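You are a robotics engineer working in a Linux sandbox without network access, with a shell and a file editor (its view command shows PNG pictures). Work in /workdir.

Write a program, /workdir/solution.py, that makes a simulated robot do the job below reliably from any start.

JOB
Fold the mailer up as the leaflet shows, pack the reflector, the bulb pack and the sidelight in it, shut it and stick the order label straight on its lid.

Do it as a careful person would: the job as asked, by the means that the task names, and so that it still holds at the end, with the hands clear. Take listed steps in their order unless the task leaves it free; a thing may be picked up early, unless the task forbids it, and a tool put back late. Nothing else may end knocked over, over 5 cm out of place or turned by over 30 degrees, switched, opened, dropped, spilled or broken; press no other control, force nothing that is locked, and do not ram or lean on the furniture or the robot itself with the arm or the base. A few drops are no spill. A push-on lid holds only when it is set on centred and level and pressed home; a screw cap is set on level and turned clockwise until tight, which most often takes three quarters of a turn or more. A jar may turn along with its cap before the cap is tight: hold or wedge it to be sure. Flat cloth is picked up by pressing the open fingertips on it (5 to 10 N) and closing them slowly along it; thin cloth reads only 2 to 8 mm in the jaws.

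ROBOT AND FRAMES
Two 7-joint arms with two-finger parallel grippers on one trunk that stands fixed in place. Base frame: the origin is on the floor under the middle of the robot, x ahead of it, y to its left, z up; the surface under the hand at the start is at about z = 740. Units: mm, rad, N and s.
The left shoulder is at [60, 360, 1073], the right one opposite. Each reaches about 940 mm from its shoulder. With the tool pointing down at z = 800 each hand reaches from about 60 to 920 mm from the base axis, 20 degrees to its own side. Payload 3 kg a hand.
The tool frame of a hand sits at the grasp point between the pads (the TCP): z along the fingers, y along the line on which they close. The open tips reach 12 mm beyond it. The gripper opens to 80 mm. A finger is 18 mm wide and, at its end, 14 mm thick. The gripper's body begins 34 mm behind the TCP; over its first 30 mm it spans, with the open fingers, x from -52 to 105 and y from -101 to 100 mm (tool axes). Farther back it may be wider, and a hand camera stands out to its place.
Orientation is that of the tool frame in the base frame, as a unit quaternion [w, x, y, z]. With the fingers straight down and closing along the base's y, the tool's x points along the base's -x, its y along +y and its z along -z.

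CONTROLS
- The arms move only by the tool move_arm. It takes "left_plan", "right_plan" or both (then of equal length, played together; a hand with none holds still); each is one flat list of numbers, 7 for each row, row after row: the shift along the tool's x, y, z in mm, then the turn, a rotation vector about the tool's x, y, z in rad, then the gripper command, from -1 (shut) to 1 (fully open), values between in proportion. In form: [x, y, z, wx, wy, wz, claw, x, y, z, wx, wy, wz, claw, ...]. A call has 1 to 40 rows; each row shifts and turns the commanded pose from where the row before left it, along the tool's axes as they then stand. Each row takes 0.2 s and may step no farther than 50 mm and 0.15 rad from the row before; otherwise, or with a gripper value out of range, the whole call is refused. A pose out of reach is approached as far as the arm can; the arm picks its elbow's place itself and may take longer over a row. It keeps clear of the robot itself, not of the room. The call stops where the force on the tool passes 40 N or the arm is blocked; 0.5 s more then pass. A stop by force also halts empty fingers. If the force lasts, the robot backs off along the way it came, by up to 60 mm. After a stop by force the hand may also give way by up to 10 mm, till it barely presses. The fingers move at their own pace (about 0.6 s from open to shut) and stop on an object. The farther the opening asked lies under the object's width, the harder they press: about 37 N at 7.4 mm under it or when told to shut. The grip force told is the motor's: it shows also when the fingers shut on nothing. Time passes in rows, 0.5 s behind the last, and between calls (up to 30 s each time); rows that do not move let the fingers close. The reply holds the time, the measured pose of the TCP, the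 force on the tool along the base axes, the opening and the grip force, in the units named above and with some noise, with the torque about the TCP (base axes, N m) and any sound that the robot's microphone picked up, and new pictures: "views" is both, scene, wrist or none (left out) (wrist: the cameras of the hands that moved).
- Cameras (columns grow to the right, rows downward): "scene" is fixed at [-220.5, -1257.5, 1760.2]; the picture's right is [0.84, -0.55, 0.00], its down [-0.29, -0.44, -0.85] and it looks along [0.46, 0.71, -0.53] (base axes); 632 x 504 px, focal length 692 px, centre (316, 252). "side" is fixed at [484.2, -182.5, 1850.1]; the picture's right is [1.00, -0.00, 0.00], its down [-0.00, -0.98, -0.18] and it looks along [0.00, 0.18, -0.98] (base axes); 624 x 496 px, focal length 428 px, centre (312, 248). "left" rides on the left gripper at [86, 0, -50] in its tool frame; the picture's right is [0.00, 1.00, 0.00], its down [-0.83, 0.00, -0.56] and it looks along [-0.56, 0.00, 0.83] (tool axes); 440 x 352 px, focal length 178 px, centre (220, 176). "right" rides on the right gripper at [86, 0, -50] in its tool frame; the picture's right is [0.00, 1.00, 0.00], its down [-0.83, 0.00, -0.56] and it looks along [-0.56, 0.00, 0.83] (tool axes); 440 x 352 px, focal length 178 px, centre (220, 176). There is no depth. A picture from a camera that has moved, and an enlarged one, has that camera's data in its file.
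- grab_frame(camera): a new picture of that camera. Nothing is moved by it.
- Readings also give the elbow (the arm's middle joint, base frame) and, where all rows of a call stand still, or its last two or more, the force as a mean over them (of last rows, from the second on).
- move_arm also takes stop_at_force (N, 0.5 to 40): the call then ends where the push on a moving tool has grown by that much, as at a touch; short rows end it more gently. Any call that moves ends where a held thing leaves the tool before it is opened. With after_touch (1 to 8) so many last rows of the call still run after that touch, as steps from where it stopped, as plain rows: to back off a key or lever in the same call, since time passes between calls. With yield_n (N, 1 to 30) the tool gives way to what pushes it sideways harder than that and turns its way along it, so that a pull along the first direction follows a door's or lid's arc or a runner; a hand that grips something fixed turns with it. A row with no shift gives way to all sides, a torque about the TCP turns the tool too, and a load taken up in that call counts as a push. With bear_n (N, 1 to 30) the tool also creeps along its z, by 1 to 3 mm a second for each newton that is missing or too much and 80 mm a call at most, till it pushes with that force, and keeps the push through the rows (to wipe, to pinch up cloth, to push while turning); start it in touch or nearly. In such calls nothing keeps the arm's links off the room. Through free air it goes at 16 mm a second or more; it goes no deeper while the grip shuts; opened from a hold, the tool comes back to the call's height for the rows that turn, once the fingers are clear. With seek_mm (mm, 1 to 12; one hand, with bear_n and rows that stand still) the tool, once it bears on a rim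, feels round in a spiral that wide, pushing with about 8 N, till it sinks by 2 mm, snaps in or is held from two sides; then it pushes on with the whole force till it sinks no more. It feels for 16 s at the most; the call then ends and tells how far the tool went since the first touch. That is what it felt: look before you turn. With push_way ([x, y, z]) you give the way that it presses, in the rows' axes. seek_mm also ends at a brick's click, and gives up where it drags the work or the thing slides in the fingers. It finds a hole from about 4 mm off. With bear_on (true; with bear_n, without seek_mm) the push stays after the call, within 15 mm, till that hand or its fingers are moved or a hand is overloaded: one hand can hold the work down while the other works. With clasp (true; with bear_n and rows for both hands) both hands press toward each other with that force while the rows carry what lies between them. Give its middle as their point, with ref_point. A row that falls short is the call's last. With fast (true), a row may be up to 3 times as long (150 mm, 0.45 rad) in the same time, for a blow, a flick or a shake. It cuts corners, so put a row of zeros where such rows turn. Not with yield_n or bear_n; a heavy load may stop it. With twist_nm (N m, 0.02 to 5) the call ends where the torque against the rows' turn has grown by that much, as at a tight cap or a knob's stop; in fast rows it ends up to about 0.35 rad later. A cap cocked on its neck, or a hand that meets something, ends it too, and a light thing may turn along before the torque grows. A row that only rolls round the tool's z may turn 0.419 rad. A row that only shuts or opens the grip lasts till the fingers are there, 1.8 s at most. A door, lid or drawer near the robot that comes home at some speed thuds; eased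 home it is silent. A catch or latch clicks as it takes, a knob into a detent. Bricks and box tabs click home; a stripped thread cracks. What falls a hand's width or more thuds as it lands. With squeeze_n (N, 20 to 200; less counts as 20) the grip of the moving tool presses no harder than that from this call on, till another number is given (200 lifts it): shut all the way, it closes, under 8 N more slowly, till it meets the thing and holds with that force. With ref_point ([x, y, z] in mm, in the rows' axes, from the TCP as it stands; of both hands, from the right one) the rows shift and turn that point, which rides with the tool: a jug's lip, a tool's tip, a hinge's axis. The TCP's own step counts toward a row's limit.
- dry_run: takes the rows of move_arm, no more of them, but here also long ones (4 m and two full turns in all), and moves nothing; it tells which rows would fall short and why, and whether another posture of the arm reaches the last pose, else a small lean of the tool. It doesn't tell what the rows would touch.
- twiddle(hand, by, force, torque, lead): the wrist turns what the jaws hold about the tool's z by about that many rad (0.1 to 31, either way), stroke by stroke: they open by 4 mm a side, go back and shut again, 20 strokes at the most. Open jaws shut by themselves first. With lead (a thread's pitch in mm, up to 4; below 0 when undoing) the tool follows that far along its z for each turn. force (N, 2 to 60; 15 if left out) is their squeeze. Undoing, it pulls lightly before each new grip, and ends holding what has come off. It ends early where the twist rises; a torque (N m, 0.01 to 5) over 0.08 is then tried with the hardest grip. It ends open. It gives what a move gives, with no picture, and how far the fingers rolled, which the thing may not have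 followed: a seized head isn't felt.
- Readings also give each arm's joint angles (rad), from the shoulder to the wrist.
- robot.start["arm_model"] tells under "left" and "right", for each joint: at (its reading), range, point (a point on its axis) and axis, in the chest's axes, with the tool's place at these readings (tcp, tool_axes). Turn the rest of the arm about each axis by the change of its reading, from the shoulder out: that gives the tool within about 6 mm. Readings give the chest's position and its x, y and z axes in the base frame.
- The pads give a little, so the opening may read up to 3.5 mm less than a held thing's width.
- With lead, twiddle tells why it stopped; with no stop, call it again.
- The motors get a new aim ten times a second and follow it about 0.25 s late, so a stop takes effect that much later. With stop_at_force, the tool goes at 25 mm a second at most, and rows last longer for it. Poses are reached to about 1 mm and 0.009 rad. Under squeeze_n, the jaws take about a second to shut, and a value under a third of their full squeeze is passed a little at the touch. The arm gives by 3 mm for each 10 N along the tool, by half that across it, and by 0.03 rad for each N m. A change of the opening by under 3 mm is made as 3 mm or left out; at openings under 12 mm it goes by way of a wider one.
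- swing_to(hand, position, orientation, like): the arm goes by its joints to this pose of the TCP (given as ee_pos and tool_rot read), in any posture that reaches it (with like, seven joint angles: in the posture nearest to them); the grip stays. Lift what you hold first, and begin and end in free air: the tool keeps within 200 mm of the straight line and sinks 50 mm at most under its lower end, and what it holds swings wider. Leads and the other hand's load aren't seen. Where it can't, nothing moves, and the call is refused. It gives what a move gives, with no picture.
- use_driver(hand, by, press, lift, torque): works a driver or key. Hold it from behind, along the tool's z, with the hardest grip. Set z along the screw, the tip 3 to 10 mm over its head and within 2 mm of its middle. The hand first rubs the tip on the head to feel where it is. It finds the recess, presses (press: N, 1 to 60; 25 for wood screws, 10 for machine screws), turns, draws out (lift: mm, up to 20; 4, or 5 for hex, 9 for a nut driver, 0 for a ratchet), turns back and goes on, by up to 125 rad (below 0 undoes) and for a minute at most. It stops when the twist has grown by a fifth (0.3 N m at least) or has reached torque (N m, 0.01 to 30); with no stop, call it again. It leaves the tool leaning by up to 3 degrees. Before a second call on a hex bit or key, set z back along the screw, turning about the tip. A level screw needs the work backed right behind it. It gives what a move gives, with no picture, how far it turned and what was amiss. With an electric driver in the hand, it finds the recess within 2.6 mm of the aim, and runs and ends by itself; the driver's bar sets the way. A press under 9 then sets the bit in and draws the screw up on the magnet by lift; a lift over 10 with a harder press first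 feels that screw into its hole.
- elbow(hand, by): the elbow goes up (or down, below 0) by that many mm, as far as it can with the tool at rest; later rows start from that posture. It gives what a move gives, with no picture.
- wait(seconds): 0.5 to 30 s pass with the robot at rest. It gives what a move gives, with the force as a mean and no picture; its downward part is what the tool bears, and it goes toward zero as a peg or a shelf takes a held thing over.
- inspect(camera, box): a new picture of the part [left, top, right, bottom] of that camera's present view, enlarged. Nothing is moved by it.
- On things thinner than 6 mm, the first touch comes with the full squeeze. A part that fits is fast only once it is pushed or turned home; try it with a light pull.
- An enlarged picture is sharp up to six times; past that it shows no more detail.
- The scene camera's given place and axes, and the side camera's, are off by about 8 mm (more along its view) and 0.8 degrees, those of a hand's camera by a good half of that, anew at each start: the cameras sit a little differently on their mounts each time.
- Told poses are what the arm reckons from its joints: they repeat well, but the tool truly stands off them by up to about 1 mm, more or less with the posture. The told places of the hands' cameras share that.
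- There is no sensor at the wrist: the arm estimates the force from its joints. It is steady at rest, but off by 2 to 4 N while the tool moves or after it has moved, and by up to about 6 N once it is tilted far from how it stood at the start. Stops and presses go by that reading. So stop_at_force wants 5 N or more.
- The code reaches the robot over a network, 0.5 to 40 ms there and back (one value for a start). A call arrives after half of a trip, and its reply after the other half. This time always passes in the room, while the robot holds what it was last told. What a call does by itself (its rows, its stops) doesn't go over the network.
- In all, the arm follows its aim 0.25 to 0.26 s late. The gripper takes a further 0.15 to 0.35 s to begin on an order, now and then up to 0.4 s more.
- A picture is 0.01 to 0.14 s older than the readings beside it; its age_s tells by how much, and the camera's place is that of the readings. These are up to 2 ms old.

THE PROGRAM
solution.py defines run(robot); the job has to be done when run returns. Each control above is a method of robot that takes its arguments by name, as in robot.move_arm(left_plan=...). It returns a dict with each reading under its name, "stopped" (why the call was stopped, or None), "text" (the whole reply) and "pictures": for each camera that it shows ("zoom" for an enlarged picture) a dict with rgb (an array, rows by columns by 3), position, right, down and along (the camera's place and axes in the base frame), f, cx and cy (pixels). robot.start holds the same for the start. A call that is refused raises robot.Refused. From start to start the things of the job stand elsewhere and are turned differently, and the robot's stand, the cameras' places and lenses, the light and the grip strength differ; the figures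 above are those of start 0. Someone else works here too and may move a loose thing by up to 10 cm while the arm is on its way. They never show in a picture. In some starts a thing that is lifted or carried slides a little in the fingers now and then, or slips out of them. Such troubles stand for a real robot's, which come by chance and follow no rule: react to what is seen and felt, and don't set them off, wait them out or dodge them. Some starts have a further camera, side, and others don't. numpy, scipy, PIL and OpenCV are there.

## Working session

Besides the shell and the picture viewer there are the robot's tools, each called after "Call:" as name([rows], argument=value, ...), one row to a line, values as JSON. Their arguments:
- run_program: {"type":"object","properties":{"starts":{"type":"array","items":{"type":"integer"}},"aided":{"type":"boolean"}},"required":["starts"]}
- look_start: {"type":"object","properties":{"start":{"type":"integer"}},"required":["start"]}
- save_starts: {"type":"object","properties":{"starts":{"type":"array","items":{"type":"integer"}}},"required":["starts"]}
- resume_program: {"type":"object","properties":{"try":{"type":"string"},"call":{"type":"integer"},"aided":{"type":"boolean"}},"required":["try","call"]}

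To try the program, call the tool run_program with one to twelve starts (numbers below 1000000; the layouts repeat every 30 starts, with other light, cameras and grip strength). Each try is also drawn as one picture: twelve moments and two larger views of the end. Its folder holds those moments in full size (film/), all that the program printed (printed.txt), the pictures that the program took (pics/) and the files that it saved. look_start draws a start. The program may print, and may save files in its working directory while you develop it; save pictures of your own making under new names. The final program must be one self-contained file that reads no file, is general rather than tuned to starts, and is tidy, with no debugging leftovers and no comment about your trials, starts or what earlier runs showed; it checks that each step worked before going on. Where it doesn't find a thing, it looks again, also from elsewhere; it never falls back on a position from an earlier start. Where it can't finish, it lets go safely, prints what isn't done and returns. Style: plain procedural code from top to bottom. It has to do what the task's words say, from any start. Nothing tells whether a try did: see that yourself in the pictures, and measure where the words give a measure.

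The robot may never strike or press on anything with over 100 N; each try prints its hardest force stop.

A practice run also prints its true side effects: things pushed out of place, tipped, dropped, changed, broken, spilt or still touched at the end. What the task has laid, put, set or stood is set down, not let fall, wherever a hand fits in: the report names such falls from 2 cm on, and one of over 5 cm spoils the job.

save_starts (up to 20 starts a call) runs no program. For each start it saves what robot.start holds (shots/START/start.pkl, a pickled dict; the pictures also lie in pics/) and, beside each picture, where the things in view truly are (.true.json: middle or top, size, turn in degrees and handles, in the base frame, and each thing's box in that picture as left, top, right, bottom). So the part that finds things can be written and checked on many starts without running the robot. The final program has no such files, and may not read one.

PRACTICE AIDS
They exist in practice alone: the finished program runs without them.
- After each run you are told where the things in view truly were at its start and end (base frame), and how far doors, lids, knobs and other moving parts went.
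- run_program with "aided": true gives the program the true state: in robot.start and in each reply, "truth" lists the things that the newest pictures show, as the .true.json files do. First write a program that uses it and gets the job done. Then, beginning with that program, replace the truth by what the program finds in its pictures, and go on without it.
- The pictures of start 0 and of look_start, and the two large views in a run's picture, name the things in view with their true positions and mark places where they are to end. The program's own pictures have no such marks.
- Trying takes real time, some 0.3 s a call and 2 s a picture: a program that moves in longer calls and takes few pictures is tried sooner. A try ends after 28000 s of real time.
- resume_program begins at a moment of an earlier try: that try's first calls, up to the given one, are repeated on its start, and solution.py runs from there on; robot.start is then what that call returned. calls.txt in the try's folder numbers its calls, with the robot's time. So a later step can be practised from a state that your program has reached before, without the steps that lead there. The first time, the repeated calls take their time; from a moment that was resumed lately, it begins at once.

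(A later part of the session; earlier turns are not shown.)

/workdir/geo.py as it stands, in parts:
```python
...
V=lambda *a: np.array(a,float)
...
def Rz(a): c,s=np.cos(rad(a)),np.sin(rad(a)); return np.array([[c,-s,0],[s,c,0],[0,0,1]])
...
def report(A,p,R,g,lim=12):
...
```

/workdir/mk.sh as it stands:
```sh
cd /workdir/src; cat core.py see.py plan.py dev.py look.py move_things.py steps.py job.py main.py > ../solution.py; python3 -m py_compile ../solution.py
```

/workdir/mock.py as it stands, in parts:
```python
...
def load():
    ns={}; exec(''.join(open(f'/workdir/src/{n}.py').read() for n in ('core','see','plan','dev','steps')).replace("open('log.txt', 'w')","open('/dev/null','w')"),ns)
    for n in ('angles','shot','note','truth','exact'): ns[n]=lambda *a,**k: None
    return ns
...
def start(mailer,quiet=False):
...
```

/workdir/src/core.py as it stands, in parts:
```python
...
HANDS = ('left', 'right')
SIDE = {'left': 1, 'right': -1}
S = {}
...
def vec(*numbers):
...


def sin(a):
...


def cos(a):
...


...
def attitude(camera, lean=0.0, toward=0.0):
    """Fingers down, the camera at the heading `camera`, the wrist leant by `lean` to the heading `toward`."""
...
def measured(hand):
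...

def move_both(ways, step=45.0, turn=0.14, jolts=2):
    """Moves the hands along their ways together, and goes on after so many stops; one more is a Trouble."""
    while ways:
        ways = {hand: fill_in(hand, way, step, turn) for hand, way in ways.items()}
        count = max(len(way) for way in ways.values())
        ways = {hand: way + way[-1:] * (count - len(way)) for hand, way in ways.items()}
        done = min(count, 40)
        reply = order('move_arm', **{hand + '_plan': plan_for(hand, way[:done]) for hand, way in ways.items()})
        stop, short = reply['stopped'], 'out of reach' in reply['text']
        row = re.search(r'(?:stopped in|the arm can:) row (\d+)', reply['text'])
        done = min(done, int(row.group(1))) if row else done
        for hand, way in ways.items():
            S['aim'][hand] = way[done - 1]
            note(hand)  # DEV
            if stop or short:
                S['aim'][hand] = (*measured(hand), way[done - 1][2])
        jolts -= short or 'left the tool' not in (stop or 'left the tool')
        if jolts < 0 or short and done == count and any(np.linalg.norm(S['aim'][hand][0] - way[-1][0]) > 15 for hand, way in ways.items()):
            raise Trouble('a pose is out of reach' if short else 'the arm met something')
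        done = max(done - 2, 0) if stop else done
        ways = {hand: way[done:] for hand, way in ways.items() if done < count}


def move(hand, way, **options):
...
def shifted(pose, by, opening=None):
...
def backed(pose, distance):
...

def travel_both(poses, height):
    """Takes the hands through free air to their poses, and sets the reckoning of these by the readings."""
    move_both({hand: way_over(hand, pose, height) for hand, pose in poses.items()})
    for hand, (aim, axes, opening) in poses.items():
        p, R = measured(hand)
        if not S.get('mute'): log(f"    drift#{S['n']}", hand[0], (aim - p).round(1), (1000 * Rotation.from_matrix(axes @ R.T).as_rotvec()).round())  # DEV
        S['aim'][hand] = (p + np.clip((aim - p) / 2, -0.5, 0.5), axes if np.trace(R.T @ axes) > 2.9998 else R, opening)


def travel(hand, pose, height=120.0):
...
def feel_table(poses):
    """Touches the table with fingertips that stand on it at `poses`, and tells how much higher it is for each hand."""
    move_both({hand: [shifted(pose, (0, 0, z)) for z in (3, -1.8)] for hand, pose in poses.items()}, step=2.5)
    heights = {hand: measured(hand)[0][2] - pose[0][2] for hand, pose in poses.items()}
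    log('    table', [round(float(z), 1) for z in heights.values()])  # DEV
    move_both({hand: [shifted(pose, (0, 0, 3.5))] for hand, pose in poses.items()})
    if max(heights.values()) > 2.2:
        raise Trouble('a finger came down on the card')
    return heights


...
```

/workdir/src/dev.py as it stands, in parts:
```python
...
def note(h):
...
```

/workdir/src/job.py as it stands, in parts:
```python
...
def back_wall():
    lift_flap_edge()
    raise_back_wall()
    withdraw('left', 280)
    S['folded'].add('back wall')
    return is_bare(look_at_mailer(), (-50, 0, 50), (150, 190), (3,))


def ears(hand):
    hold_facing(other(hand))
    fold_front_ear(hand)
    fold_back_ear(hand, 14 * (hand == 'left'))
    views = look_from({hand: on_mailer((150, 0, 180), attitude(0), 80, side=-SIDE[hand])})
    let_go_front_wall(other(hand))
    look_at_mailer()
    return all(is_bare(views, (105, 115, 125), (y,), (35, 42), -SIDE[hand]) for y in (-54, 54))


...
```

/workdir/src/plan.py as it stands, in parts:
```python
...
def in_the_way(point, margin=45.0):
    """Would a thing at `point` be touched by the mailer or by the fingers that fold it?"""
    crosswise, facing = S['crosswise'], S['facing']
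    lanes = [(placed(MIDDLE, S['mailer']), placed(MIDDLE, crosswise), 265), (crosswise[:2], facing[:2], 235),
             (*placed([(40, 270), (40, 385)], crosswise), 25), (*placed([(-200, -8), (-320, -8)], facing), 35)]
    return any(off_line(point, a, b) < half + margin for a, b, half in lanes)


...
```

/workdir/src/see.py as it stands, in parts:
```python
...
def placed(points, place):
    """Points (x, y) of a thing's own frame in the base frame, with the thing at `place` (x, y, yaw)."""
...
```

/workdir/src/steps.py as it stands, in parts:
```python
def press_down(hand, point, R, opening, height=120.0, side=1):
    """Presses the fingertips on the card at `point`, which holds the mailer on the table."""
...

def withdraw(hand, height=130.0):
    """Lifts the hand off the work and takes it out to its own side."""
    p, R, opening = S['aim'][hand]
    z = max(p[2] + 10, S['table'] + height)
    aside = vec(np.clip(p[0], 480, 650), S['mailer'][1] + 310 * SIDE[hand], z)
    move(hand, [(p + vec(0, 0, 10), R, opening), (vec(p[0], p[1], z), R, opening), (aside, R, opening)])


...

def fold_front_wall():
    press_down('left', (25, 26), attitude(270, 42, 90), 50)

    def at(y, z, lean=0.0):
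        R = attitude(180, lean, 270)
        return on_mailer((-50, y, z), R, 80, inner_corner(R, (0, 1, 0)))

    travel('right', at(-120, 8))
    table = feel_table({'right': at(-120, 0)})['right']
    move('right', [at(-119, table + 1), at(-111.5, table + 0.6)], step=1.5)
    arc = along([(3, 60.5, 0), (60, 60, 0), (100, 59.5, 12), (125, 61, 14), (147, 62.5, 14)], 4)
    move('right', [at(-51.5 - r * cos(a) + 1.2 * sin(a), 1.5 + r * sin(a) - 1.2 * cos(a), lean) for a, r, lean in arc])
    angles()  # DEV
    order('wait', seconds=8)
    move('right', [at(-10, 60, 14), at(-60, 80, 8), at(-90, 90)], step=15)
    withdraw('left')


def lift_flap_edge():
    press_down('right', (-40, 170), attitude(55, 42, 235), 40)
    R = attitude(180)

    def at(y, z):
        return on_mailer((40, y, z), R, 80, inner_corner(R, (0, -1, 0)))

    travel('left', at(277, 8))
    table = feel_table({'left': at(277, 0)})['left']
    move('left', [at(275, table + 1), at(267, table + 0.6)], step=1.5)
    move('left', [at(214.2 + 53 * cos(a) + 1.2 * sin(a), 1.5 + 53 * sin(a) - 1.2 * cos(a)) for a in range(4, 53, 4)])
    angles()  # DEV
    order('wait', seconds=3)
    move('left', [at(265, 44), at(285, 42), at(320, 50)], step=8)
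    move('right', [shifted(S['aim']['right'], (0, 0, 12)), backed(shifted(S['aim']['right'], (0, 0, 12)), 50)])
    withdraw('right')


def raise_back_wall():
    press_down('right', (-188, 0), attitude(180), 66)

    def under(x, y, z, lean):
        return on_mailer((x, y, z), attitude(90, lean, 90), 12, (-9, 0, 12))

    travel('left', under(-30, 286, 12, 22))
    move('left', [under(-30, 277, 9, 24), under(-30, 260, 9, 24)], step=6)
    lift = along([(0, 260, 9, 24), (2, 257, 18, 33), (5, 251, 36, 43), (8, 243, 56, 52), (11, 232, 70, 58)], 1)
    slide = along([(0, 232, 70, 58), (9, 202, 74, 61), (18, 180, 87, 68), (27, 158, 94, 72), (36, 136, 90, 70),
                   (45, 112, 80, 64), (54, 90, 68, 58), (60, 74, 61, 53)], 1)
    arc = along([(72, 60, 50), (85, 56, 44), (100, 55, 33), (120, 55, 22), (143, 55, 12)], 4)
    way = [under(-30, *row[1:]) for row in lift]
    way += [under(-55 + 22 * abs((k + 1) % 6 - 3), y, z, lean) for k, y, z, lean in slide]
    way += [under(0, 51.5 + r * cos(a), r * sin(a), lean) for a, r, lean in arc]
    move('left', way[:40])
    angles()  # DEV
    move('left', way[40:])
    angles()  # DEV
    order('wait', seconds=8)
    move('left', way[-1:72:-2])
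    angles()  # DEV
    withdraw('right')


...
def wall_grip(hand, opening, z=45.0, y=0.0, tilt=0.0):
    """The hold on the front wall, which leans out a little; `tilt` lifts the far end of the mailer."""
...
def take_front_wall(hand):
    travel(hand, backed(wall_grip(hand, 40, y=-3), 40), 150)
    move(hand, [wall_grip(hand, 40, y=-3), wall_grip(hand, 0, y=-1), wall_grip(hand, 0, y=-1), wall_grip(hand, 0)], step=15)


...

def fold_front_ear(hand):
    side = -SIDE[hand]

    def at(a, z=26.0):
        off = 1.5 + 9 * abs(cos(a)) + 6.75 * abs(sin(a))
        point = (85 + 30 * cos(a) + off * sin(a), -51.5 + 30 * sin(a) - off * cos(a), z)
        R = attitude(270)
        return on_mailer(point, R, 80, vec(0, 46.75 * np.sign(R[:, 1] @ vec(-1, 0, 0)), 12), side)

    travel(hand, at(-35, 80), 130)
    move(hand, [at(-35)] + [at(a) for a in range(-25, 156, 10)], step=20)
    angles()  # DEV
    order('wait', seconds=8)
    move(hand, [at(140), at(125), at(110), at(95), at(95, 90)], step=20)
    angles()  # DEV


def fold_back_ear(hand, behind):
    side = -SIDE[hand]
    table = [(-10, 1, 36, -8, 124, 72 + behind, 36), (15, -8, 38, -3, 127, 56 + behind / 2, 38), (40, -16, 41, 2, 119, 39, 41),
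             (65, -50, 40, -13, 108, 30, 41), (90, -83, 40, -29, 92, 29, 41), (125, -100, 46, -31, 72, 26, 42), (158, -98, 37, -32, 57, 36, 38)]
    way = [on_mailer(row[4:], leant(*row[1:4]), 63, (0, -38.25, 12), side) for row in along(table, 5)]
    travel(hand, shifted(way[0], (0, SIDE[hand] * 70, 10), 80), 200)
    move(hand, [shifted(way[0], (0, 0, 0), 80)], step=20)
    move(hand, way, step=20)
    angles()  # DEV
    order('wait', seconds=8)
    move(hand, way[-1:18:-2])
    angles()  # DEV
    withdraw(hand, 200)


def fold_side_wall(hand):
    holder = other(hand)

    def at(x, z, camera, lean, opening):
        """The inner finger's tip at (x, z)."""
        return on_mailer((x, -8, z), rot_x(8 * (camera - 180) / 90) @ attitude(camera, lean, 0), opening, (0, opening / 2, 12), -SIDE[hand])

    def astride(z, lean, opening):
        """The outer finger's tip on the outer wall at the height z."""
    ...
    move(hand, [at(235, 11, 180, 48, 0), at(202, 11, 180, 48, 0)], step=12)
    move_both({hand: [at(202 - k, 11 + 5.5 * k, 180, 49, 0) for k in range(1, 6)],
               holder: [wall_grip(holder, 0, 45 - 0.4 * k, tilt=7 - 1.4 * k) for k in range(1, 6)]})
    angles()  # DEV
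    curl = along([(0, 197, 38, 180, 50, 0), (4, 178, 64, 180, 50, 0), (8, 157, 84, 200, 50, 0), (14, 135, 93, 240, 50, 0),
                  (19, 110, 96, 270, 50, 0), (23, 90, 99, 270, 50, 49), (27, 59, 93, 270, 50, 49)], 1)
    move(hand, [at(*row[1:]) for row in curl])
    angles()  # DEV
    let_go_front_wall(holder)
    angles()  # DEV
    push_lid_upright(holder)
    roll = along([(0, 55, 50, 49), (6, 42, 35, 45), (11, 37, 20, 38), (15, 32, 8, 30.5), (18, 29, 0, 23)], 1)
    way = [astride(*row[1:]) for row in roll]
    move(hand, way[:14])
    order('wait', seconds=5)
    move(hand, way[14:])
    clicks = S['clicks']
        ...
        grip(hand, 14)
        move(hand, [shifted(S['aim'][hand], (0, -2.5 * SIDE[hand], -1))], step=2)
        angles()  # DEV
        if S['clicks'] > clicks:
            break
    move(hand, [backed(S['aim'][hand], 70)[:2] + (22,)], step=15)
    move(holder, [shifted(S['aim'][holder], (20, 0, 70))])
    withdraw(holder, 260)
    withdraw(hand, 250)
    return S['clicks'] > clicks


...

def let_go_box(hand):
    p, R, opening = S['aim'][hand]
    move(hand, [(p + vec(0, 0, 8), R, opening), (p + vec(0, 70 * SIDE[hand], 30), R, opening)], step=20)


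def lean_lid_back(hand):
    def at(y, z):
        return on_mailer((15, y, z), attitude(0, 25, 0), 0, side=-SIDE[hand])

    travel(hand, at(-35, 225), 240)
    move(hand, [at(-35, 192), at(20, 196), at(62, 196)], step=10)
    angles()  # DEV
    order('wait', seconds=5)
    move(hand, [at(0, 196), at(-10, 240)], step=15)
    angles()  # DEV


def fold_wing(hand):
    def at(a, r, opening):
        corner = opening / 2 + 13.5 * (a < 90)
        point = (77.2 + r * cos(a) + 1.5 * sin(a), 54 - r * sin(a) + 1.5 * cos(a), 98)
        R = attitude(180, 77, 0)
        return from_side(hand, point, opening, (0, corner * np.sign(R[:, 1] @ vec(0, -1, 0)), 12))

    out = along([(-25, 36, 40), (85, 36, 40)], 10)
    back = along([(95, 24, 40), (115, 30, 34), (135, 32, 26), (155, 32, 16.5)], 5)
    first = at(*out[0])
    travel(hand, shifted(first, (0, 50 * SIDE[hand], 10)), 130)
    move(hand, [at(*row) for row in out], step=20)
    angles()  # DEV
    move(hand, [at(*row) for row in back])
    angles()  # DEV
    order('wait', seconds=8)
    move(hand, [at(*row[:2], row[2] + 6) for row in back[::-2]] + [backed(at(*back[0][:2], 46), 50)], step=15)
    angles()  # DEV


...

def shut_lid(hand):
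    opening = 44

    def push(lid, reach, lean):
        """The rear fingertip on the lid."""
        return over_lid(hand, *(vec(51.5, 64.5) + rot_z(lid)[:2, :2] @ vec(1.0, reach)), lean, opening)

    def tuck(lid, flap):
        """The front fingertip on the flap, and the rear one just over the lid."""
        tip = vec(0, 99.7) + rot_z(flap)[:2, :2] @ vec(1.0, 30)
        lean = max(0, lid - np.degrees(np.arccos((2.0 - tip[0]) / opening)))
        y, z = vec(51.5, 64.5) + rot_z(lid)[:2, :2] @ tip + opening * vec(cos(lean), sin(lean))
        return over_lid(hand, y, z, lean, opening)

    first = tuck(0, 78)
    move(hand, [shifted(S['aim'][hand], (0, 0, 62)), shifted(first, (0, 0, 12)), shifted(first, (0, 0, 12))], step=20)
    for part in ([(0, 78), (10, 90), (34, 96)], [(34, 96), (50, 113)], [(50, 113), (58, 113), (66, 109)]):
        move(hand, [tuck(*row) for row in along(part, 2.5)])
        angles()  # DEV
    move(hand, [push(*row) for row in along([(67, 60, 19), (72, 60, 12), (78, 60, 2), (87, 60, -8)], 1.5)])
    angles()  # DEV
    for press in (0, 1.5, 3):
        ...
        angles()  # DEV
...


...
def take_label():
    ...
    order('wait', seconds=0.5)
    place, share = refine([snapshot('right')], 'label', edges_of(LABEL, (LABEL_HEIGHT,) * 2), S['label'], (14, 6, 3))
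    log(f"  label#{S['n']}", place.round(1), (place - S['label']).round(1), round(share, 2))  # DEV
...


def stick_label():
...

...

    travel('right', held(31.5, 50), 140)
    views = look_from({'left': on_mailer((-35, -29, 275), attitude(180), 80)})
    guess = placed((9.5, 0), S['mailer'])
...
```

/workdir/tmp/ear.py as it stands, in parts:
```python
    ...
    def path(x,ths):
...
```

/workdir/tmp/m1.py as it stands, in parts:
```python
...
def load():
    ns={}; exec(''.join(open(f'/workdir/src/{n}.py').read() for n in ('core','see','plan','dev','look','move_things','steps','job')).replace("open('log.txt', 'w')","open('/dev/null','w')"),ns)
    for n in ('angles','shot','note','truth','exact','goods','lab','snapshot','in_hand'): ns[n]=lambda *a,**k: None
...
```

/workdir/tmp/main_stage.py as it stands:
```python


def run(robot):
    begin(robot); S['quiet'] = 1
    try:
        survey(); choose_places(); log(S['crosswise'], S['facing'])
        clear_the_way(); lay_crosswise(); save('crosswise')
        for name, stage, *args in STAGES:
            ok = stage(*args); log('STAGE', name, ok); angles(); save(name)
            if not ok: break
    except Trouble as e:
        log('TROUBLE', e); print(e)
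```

```bash
cd /workdir && python3 - <<'E'
import re
def sub(f,a,b):
    s=open(f).read(); assert a in s,(f,a); open(f,'w').write(s.replace(a,b,1))
sub('src/core.py','''        for hand, way in ways.items():
            S['aim'][hand] = way[done - 1]
            note(hand)  # DEV
            if stop or short:
                S['aim'][hand] = (*measured(hand), way[done - 1][2])
''','''        if stop:
            ways = {hand: ways.get(hand, [S['aim'][hand]] * count) for hand in HANDS}
        for hand, way in ways.items():
            S['aim'][hand] = way[done - 1]
            note(hand)  # DEV
            if stop or short:
                S['aim'][hand] = (*measured(hand), way[done - 1][2])
''')
sub('src/core.py','''    move_both({hand: [shifted(pose, (0, 0, z)) for z in (3, -1.8)] for hand, pose in poses.items()}, step=2.5)
''','''    move_both({hand: [shifted(pose, (0, 0, 3))] for hand, pose in poses.items()})
    for hand in poses:
        p, R, opening = S['aim'][hand]
        S['aim'][hand] = (vec(p[0], p[1], measured(hand)[0][2]), R, opening)
    move_both({hand: [shifted(pose, (0, 0, -1.2))] for hand, pose in poses.items()}, step=1.2)
''')
sub('src/core.py',"> 2.2:","> 2:")
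sub('src/plan.py',"(*placed([(40, 270), (40, 385)], crosswise), 25)","(*placed([(5, 270), (5, 370)], crosswise), 55)")
sub('src/steps.py','''    travel(hand, backed(wall_grip(hand, 40, y=-3), 40), 150)
    move(hand, [wall_grip(hand, 40, y=-3), wall_grip(hand, 0, y=-1), wall_grip(hand, 0, y=-1), wall_grip(hand, 0)], step=15)
''','''    travel(hand, backed(wall_grip(hand, 40, y=-30), 40), 250)
    move(hand, [backed(wall_grip(hand, 40, y=-3), 35), wall_grip(hand, 40, y=-3), wall_grip(hand, 0, y=-1), wall_grip(hand, 0, y=-1), wall_grip(hand, 0)], step=15)
''')
sub('src/steps.py','''        point = (85 + 30 * cos(a) + off * sin(a), -51.5 + 30 * sin(a) - off * cos(a), z)
''','''        r = np.interp(a, (0, 60, 100, 155), (36, 36, 41, 34))
        point = (85 + r * cos(a) + off * sin(a), -51.5 + r * sin(a) - off * cos(a), z)
''')
sub('src/steps.py','def fold_back_ear(hand, behind):','def fold_back_ear(hand):')
sub('src/steps.py','124, 72 + behind, 36), (15, -8, 38, -3, 127, 56 + behind / 2, 38)','124, 86, 36), (15, -8, 38, -3, 127, 63, 38)')
sub('src/job.py',"fold_back_ear(hand, 14 * (hand == 'left'))","fold_back_ear(hand)")
E
cat > tmp/m2.py <<'E'
# travel moves against the mailer's panels
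import sys; sys.path.insert(0,'/workdir')
import mock, numpy as np, geo, inspect
from geo import V
def load():
    ns={}; exec(''.join(open(f'/workdir/src/{n}.py').read() for n in ('core','see','plan','dev','look','move_things','steps','job')).replace("open('log.txt', 'w')","open('/dev/null','w')"),ns)
    for n in ('angles','shot','note','truth','exact','goods','lab','snapshot'): ns[n]=lambda *a,**k: None
    ns['in_hand']=lambda *a: V(-8,0,0)
    ns['refine']=lambda v,n,e,p,*a: (np.array(p,float),1.0); ns['is_bare']=lambda *a: True; ns['holds']=lambda *a: True
    return ns
mock.load=load
B=V(*map(float,sys.argv[1:3]),0); A=V(*map(float,sys.argv[3:5]),-90); Lb=V(*map(float,sys.argv[5:8]))
ns,m=mock.start(B,True); S=ns['S']; S.update(crosswise=B,facing=A,label=Lb,goods={g:V(480+90*i,A[1]+370,0) for i,g in enumerate(ns['GOODS'])})
C=[{},{}]
def upd(**k):
    for i in (0,1): C[i].update({n:(v[i] if isinstance(v,tuple) else v) for n,v in k.items()})
L=lambda a:'LR'[a[0]=='right']
after={'fold_front_wall':lambda a:upd(front=85),'lift_flap_edge':lambda a:upd(flap=25),'raise_back_wall':lambda a:upd(back=(62,88)),
 'fold_front_ear':lambda a:upd(**{'ef'+L(a):92}),'fold_back_ear':lambda a:upd(**{'eb'+L(a):80}),
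 'fold_side_wall':lambda a:upd(back=90,lid=(-8,6),**{'o'+L(a):90,'t'+L(a):90,'i'+L(a):90,'eb'+L(a):90}),'lean_lid_back':lambda a:upd(lid=(-15,-5)),
 'fold_wing':lambda a:upd(**{'w'+L(a):92}),'shut_lid':lambda a:upd(lid=90,flap=90)}
cur=[]
for n,f in after.items():
    def w(*a,g=ns[n],f=f,n=n):
        cur.append((f,a)); r=g(*a); f(a); cur.pop(); return r
    ns[n]=w
mv=m.move_arm
def move_arm(**k):
    names=[f.function for f in inspect.stack()]
    if 'withdraw' in names and cur: cur[-1][0](cur[-1][1])
    n0=len(m.trace); r=mv(**k)
    if set(names)&{'travel_both','look_from','withdraw','let_go_box','let_go_front_wall','get_clear'}:
        x,y,yaw=S['mailer']; Q=geo.Rz(-yaw); worst=(99,)
        for i,T in enumerate(m.trace[n0:]):
            for h in T:
                if h+'_plan' not in k: continue
                p,R,g=T[h]; p=Q@(p-V(x,y,740)); R=Q@R
                if np.linalg.norm(p[:2])>420 or p[2]>330: continue
                for A_ in C:
                    rep=[e for e in geo.report(A_,p,R,g,10) if e[1]!='table']
                    if rep: worst=min(worst,(*rep[0],h[0],f'row {i+1}/{len(m.trace)-n0}'))
        if worst[0]<8: print('   near',[n for n in names[1:8] if n not in('order','move_both','move','travel_both','w')][:3],worst)
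    return r
m.move_arm=move_arm
for name,stage,*args in ns['STAGES']:
    print('--',name); stage(*args)
print(m.t)
E
time python3 tmp/m2.py 446 -57 490 30 354 -568 -75 2>&1 | cut -c1-170
```

```text
-- the front wall
   near ['travel', 'press_down', 'fold_front_wall'] (7.4, 'base', 'tipp', 'l', 'row 18/18')
!!press            l n1 t8 table(4, 'black') hands 999 arms 375 wrist 20 joint(53, 4) err 0
!!press            l n1 t9 table(1, 'black') hands 999 arms 375 wrist 17 joint(53, 4) err 0
   near ['travel', 'fold_front_wall', 'front_wall'] (7.0, 'front', 'tipp', 'r', 'row 10/10')
   near ['withdraw', 'fold_front_wall', 'front_wall'] (-1.6, 'base', 'tipp', 'l', 'row 1/11')
-- the back wall
   near ['travel', 'press_down', 'lift_flap_edge'] (6.8, 'lid', 'tipp', 'r', 'row 23/23')
!!press            r n1 t53 table(4, 'black') hands 183 arms 249 wrist 20 joint(13, 5) err 0
!!press            r n1 t53 table(1, 'black') hands 185 arms 251 wrist 17 joint(13, 5) err 0
!!travel_both      r n23 t79 table(57, 'b1') hands 999 arms 301 wrist 63 joint(3, 4) err 0
!!raise_back_wall  l n40 t106 table(7, 'cam') hands 18 arms 107 wrist 60 joint(23, 4) err 0
   near ['withdraw', 'raise_back_wall', 'back_wall'] (-4.0, 'iL', 'tipm', 'r', 'row 1/13')
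   near ['withdraw', 'back_wall', '<module>'] (-12.2, 'flap', 'b2', 'l', 'row 2/12')
-- the right ears
   near ['withdraw', 'fold_back_ear', 'ears'] (-5.3, 'ebR', 'tipm', 'r', 'row 1/10')
   near ['look_from', 'look_at_mailer', 'ears'] (6.1, 'flap', 'b2', 'l', 'row 1/21')
-- the left ears
   near ['withdraw', 'fold_back_ear', 'ears'] (-5.3, 'ebL', 'tipp', 'l', 'row 1/10')
   near ['look_from', 'look_at_mailer', 'ears'] (6.1, 'flap', 'b2', 'r', 'row 1/21')
-- the left side wall
   near ['travel', 'push_lid_upright', 'fold_side_wall'] (5.8, 'flap', 'b2', 'r', 'row 1/11')
   near ['withdraw', 'fold_side_wall', 'side_wall'] (-8.4, 'flap', 'black', 'l', 'row 2/11')
-- the right side wall
   near ['let_go_front_wall', 'fold_side_wall', 'side_wall'] (-1.4, 'lid', 'b3', 'l', 'row 6/8')
   near ['travel', 'push_lid_upright', 'fold_side_wall'] (2.9, 'flap', 'b1', 'l', 'row 1/11')
   near ['withdraw', 'fold_side_wall', 'side_wall'] (-8.4, 'flap', 'black', 'r', 'row 2/11')
-- opening the lid
   near ['let_go_box', 'lean_lid', '<module>'] (-5.5, 'wL', 'b1', 'l', 'row 1/5')
-- the reflector
-- the bulb pack
-- the sidelight
-- the left wing
   near ['let_go_box', 'wing', '<module>'] (-5.5, 'wR', 'b1', 'r', 'row 1/5')
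-- the right wing
   near ['let_go_box', 'wing', '<module>'] (4.4, 'wL', 'tipm', 'l', 'row 1/5')
-- shutting
   near ['let_go_box', 'shut', '<module>'] (5.8, 'oL', 'tipp', 'l', 'row 1/5')
-- the label
!!travel_both      l n7 t649 table(99, '') hands 19 arms 75 wrist 131 joint(28, 4) err 0
!!stick_label      l n6 t650 table(81, 'cam') hands 19 arms 70 wrist 109 joint(40, 4) err 0
672.9000000000001
real	0m57.684s
user	0m57.069s
sys	0m0.172s
```

```bash
cd /workdir && cat > ed.py <<'E'
def sub(f,a,b):
    f='/workdir/src/'+f+'.py'; s=open(f).read(); assert a in s,(f,a); open(f,'w').write(s.replace(a,b,1))
def fn(f,name,new):
    import re
    f='/workdir/src/'+f+'.py'; s=open(f).read(); m=re.search(r'^def '+name+r'\(.*?(?=^\S|\Z)',s.replace('\ndef '+name,'\ndef '+name),re.S|re.M) if 0 else None
    i=s.index('\ndef '+name+'(')+1; j=re.search(r'\n\n\n\S|\Z',s[i:]).start()+i
    open(f,'w').write(s[:i]+new.strip('\n')+(s[j:] or '\n'))
E
python3 - <<'E'
import sys; sys.path.insert(0,'/workdir')
from ed import *
fn('steps','withdraw','''
def withdraw(hand, height=130.0, away=(0, 0, 10)):
    """Takes the hand `away` from the work, up, and out to its own side."""
    p, R, opening = shifted(S['aim'][hand], away)
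    z = max(p[2], S['table'] + height)
    aside = vec(np.clip(p[0], 480, 650), S['mailer'][1] + 310 * SIDE[hand], z)
    move(hand, [(p, R, opening), (vec(p[0], p[1], z), R, opening), (aside, R, opening)])
''')
sub('steps',"""    withdraw(hand, 250)
    return S""","""    withdraw(hand, 250, (0, 60 * SIDE[hand], 10))
    return S""")
sub('job',"withdraw('left', 280)","withdraw('left', 280, (0, 50, 40))")
sub('steps',"""    press_down('left', (25, 26), attitude(270, 42, 90), 50)

    def at""","""    def at""")
sub('steps',"""    table = feel_table({'right': at(-120, 0)})['right']
""","""    table = feel_table({'right': at(-120, 0)})['right']
    press_down('left', (25, 26), attitude(270, 42, 90), 50)
""")
sub('steps',"""    press_down('right', (-40, 170), attitude(55, 42, 235), 40)
    R =""","""    R =""")
sub('steps',"""    table = feel_table({'left': at(277, 0)})['left']
""","""    table = feel_table({'left': at(277, 0)})['left']
    press_down('right', (-40, 170), attitude(55, 42, 235), 40)
""")
E
cp tmp/main_stage.py src/main.py; sh mk.sh; python3 tmp/m2.py 446 -57 490 30 354 -568 -75 2>&1 | cut -c1-170 | head -14
```

```text
-- the front wall
   near ['travel', 'fold_front_wall', 'front_wall'] (7.0, 'front', 'tipp', 'r', 'row 10/10')
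   near ['travel', 'press_down', 'fold_front_wall'] (7.4, 'base', 'tipp', 'l', 'row 18/18')
!!press            l n1 t13 table(4, 'black') hands 71 arms 166 wrist 20 joint(53, 4) err 0
!!press            l n1 t14 table(1, 'black') hands 71 arms 166 wrist 17 joint(53, 4) err 0
   near ['withdraw', 'fold_front_wall', 'front_wall'] (-1.6, 'base', 'tipp', 'l', 'row 1/11')
-- the back wall
   near ['travel', 'press_down', 'lift_flap_edge'] (6.8, 'lid', 'tipp', 'r', 'row 23/23')
!!press            r n1 t58 table(4, 'black') hands 45 arms 135 wrist 20 joint(13, 5) err 0
!!press            r n1 t58 table(1, 'black') hands 45 arms 135 wrist 17 joint(13, 5) err 0
!!travel_both      r n23 t79 table(57, 'b1') hands 999 arms 301 wrist 63 joint(3, 4) err 0
!!raise_back_wall  l n40 t106 table(7, 'cam') hands 18 arms 107 wrist 60 joint(23, 4) err 0
   near ['withdraw', 'raise_back_wall', 'back_wall'] (-4.0, 'iL', 'tipm', 'r', 'row 1/13')
   near ['withdraw', 'back_wall', '<module>'] (-11.6, 'flap', 'black', 'l', 'row 1/11')
```

Call:
run_program(starts=[5,9,14], aided=true)

```text
start 5: the program ran to its end; ended at 651 s after 355 calls; force stops 3, the hardest at 53 N; side effects: sp mailer left dust is still touched; sp marker is still touched; picture: runs/062_start5/film.png
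truly, at the start (base frame, mm): mailer middle [736.0, -32.0, 741.0], turned 77.0 degrees; reflector middle [559.0, 216.0, 748.0], turned -66.0 degrees; mailer inside top [732.0, -31.0, 743.0], turned 77.0 degrees; bulb pack middle [654.0, 229.0, 748.0], turned -29.0 degrees; sidelight middle [648.0, 339.0, 748.0], turned -18.0 degrees; order label middle [519.0, -300.0, 816.0], turned -99.0 degrees; label feeder middle [573.0, -308.0, 777.0], turned -99.0 degrees; mailer left back ear middle [632.0, -119.0, 741.0], turned to 0.0 degrees (shut 90.0, open 0.0); mailer left lid wing middle [553.0, -93.0, 741.0], turned to 0.0 degrees (shut 90.0, open 0.0); mailer left inner wall middle [694.0, -216.0, 741.0], turned to -0.0 degrees (shut 90.0, open 0.0); mailer left wall top middle [701.0, -183.0, 741.0], turned to -0.0 degrees (shut 90.0, open 0.0); mailer left outer wall middle [709.0, -149.0, 741.0], turned to -0.0 degrees (shut 90.0, open 0.0); mailer lid middle [576.0, 5.0, 741.0], turned to -0.0 degrees (shut 90.0, open 0.0); mailer back wall middle [655.0, -13.0, 741.0], turned to -0.0 degrees (shut 90.0, open 0.0); mailer left front ear middle [791.0, -155.0, 741.0], turned to -0.0 degrees (shut 90.0, open 0.0); mailer tuck flap middle [500.0, 22.0, 741.0], turned to -0.0 degrees (shut 90.0, open 0.0)
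truly, at the end (base frame, mm): mailer middle [594.0, 0.0, 741.0], turned -83.0 degrees; reflector middle [592.0, 47.0, 751.0], turned 3.0 degrees; mailer inside top [598.0, 0.0, 743.0], turned -83.0 degrees; bulb pack middle [600.0, 4.0, 751.0], turned 6.0 degrees; sidelight middle [596.0, 93.0, 812.0], turned 7.0 degrees; order label middle [519.0, -300.0, 816.0], turned -99.0 degrees; mailer left wall top middle [583.0, 83.0, 804.0], turned to 93.4 degrees (shut 90.0, open 0.0); mailer left outer wall middle [583.0, 87.0, 773.0], turned to 90.4 degrees (shut 90.0, open 0.0); mailer left inner wall middle [584.0, 80.0, 773.0], turned to 85.9 degrees (shut 90.0, open 0.0); mailer left lid wing middle [638.0, 106.0, 854.0], turned to -1.8 degrees (shut 90.0, open 0.0); mailer left front ear middle [554.0, 80.0, 772.0], turned to 90.9 degrees (shut 90.0, open 0.0); mailer lid middle [649.0, 7.0, 854.0], turned to -2.6 degrees (shut 90.0, open 0.0); mailer back wall middle [645.0, 6.0, 773.0], turned to 88.8 degrees (shut 90.0, open 0.0); mailer front wall middle [542.0, -7.0, 773.0], turned to 89.5 degrees (shut 90.0, open 0.0); mailer tuck flap middle [645.0, 6.0, 931.0], turned to 20.1 degrees (shut 90.0, open 0.0); mailer right wall top middle [604.0, -85.0, 805.0], turned to 87.8 degrees (shut 90.0, open 0.0)
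truly, parts that move: mailer left back ear turns from 90 (shut) to 0 (open) degrees: 0 at the start, -4.5 to 138 on the way, 90 at the end; mailer left lid wing turns from 90 (shut) to 0 (open) degrees: 0 at the start, -1.8 to 2.1 on the way, -1.8 at the end; mailer left inner wall turns from 90 (shut) to 0 (open) degrees: -0 at the start, -0 to 109.8 on the way, 85.9 at the end; mailer left wall top turns from 90 (shut) to 0 (open) degrees: -0 at the start, -0.3 to 98.1 on the way, 93.4 at the end; mailer left outer wall turns from 90 (shut) to 0 (open) degrees: -0 at the start, -0.3 to 90.5 on the way, 90.4 at the end; mailer lid turns from 90 (shut) to 0 (open) degrees: -0 at the start, -2.7 to 11.2 on the way, -2.6 at the end; mailer back wall turns from 90 (shut) to 0 (open) degrees: -0 at the start, -0 to 137.8 on the way, 88.8 at the end; mailer left front ear turns from 90 (shut) to 0 (open) degrees: -0 at the start, -20 to 154.1 on the way, 90.9 at the end
the arm met something

start 9: the program ran to its end; ended at 354 s after 171 calls; force stops 0; side effects: none; picture: runs/062_start9/film.png
truly, at the start (base frame, mm): mailer middle [402.0, -63.0, 741.0], turned -112.0 degrees; reflector middle [281.0, 283.0, 748.0], turned -68.0 degrees; mailer inside top [406.0, -64.0, 743.0], turned -112.0 degrees; bulb pack middle [515.0, 328.0, 748.0], turned -128.0 degrees; sidelight middle [400.0, 285.0, 748.0], turned 153.0 degrees; order label middle [424.0, -430.0, 816.0], turned -84.0 degrees; mailer lid middle [554.0, -126.0, 741.0], turned to -0.0 degrees (shut 90.0, open 0.0); mailer back wall middle [479.0, -95.0, 741.0], turned to -0.0 degrees (shut 90.0, open 0.0); mailer right lid wing middle [516.0, -218.0, 741.0], turned to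 0.0 degrees (shut 90.0, open 0.0); mailer right back ear middle [436.0, -193.0, 741.0], turned to 0.0 degrees (shut 90.0, open 0.0); mailer tuck flap middle [626.0, -155.0, 741.0], turned to -0.0 degrees (shut 90.0, open 0.0); mailer left lid wing middle [592.0, -33.0, 741.0], turned to 0.0 degrees (shut 90.0, open 0.0); mailer left back ear middle [518.0, 5.0, 741.0], turned to 0.0 degrees (shut 90.0, open 0.0); mailer right outer wall middle [356.0, -174.0, 741.0], turned to -0.0 degrees (shut 90.0, open 0.0); mailer right wall top middle [343.0, -206.0, 741.0], turned to -0.0 degrees (shut 90.0, open 0.0); mailer left inner wall middle [474.0, 112.0, 741.0], turned to -0.0 degrees (shut 90.0, open 0.0)
truly, at the end (base frame, mm): mailer middle [491.0, 23.0, 741.0], turned -90.0 degrees; reflector middle [500.0, 435.0, 748.0], turned 179.0 degrees; mailer inside top [495.0, 23.0, 743.0], turned -90.0 degrees; bulb pack middle [575.0, 345.0, 748.0], turned 180.0 degrees; sidelight middle [395.0, 391.0, 748.0], turned 179.0 degrees; order label middle [424.0, -430.0, 816.0], turned -84.0 degrees; mailer left front ear middle [434.0, 130.0, 771.0], turned to -5.5 degrees (shut 90.0, open 0.0); mailer left lid wing middle [590.0, 123.0, 844.0], turned to 0.1 degrees (shut 90.0, open 0.0); mailer front wall middle [436.0, 23.0, 773.0], turned to 84.3 degrees (shut 90.0, open 0.0); mailer tuck flap middle [610.0, 22.0, 917.0], turned to 24.4 degrees (shut 90.0, open 0.0); mailer lid middle [590.0, 22.0, 844.0], turned to 2.3 degrees (shut 90.0, open 0.0); mailer left outer wall middle [491.0, 143.0, 742.0], turned to 0.2 degrees (shut 90.0, open 0.0); mailer left back ear middle [556.0, 130.0, 768.0], turned to -0.9 degrees (shut 90.0, open 0.0); mailer right lid wing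 middle [590.0, -78.0, 844.0], turned to 0.0 degrees (shut 90.0, open 0.0); mailer left wall top middle [491.0, 177.0, 742.0], turned to -0.3 degrees (shut 90.0, open 0.0); mailer back wall middle [556.0, 22.0, 770.0], turned to 63.9 degrees (shut 90.0, open 0.0)
truly, parts that move: mailer lid turns from 90 (shut) to 0 (open) degrees: -0 at the start, -0 to 12.1 on the way, 2.3 at the end; mailer back wall turns from 90 (shut) to 0 (open) degrees: -0 at the start, -0 to 137.8 on the way, 63.9 at the end; mailer right lid wing turns from 90 (shut) to 0 (open) degrees: 0 at the start, 0 to 0 on the way, 0 at the end; mailer right back ear turns from 90 (shut) to 0 (open) degrees: 0 at the start, -4.6 to 137.6 on the way, 81.2 at the end; mailer tuck flap turns from 90 (shut) to 0 (open) degrees: -0 at the start, -0 to 48.4 on the way, 24.4 at the end; mailer left lid wing turns from 90 (shut) to 0 (open) degrees: 0 at the start, 0 to 0.1 on the way, 0.1 at the end; mailer left back ear turns from 90 (shut) to 0 (open) degrees: 0 at the start, -4.6 to 1.3 on the way, -0.9 at the end; mailer right outer wall turns from 90 (shut) to 0 (open) degrees: -0 at the start, -0 to 0.2 on the way, 0.2 at the end
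a pose is out of reach

start 14: the program ran to its end; ended at 135 s after 80 calls; force stops 0; side effects: none; picture: runs/062_start14/film.png
truly, at the start (base frame, mm): mailer middle [422.0, -136.0, 741.0], turned 14.0 degrees; reflector middle [491.0, 263.0, 748.0], turned -117.0 degrees; mailer inside top [421.0, -132.0, 743.0], turned 14.0 degrees; bulb pack middle [568.0, 80.0, 748.0], turned 176.0 degrees; sidelight middle [398.0, 197.0, 748.0], turned -158.0 degrees; order label middle [354.0, -568.0, 816.0], turned -75.0 degrees; mailer front wall middle [441.0, -216.0, 741.0], turned to 0.0 degrees (shut 90.0, open 0.0); mailer left front ear middle [337.0, -241.0, 741.0], turned to -0.0 degrees (shut 90.0, open 0.0); mailer right front ear middle [545.0, -190.0, 741.0], turned to -0.0 degrees (shut 90.0, open 0.0); mailer left outer wall middle [305.0, -165.0, 741.0], turned to -0.0 degrees (shut 90.0, open 0.0); label feeder middle [406.0, -554.0, 777.0], turned -75.0 degrees; mailer left wall top middle [271.0, -173.0, 741.0], turned to -0.0 degrees (shut 90.0, open 0.0); mailer right outer wall middle [538.0, -108.0, 741.0], turned to -0.0 degrees (shut 90.0, open 0.0); mailer left inner wall middle [238.0, -181.0, 741.0], turned to -0.0 degrees (shut 90.0, open 0.0); mailer right wall top middle [572.0, -99.0, 741.0], turned to -0.0 degrees (shut 90.0, open 0.0); mailer back wall middle [402.0, -55.0, 741.0], turned to -0.0 degrees (shut 90.0, open 0.0)
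truly, at the end (base frame, mm): mailer middle [445.0, -56.0, 742.0], turned 0.0 degrees; reflector middle [575.0, 285.0, 748.0], turned 0.0 degrees; mailer inside top [446.0, -52.0, 743.0], turned 0.0 degrees; bulb pack middle [696.0, 210.0, 748.0], turned 180.0 degrees; sidelight middle [545.0, 390.0, 748.0], turned 179.0 degrees; mailer tuck flap middle [447.0, 186.0, 742.0], turned to -0.1 degrees (shut 90.0, open 0.0); mailer lid middle [446.0, 108.0, 742.0], turned to 0.2 degrees (shut 90.0, open 0.0); mailer back wall middle [446.0, 27.0, 741.0], turned to 0.0 degrees (shut 90.0, open 0.0); mailer left lid wing middle [346.0, 109.0, 742.0], turned to 0.0 degrees (shut 90.0, open 0.0); mailer left back ear middle [338.0, 26.0, 742.0], turned to 0.1 degrees (shut 90.0, open 0.0); mailer right lid wing middle [546.0, 108.0, 742.0], turned to 0.0 degrees (shut 90.0, open 0.0); mailer right back ear middle [553.0, 25.0, 742.0], turned to 0.1 degrees (shut 90.0, open 0.0); mailer left outer wall middle [325.0, -56.0, 742.0], turned to 0.0 degrees (shut 90.0, open 0.0); mailer front wall middle [445.0, -111.0, 773.0], turned to 84.3 degrees (shut 90.0, open 0.0); mailer left wall top middle [291.0, -55.0, 742.0], turned to 0.0 degrees (shut 90.0, open 0.0); mailer left front ear middle [338.0, -112.0, 771.0], turned to -5.9 degrees (shut 90.0, open 0.0)
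truly, parts that move: mailer front wall turns from 90 (shut) to 0 (open) degrees: 0 at the start, 0 to 142.8 on the way, 84.3 at the end; mailer left front ear turns from 90 (shut) to 0 (open) degrees: -0 at the start, -17.7 to -0 on the way, -5.9 at the end; mailer right front ear turns from 90 (shut) to 0 (open) degrees: -0 at the start, -17.7 to -0 on the way, -5.9 at the end; mailer left outer wall turns from 90 (shut) to 0 (open) degrees: -0 at the start, -0 to -0 on the way, 0 at the end; mailer left wall top turns from 90 (shut) to 0 (open) degrees: -0 at the start, -0 to -0 on the way, 0 at the end; mailer right outer wall turns from 90 (shut) to 0 (open) degrees: -0 at the start, -0 to -0 on the way, 0 at the end; mailer left inner wall turns from 90 (shut) to 0 (open) degrees: -0 at the start, -0 to -0 on the way, 0 at the end; mailer right wall top turns from 90 (shut) to 0 (open) degrees: -0 at the start, -0 to -0 on the way, -0 at the end
a pose is out of reach
```

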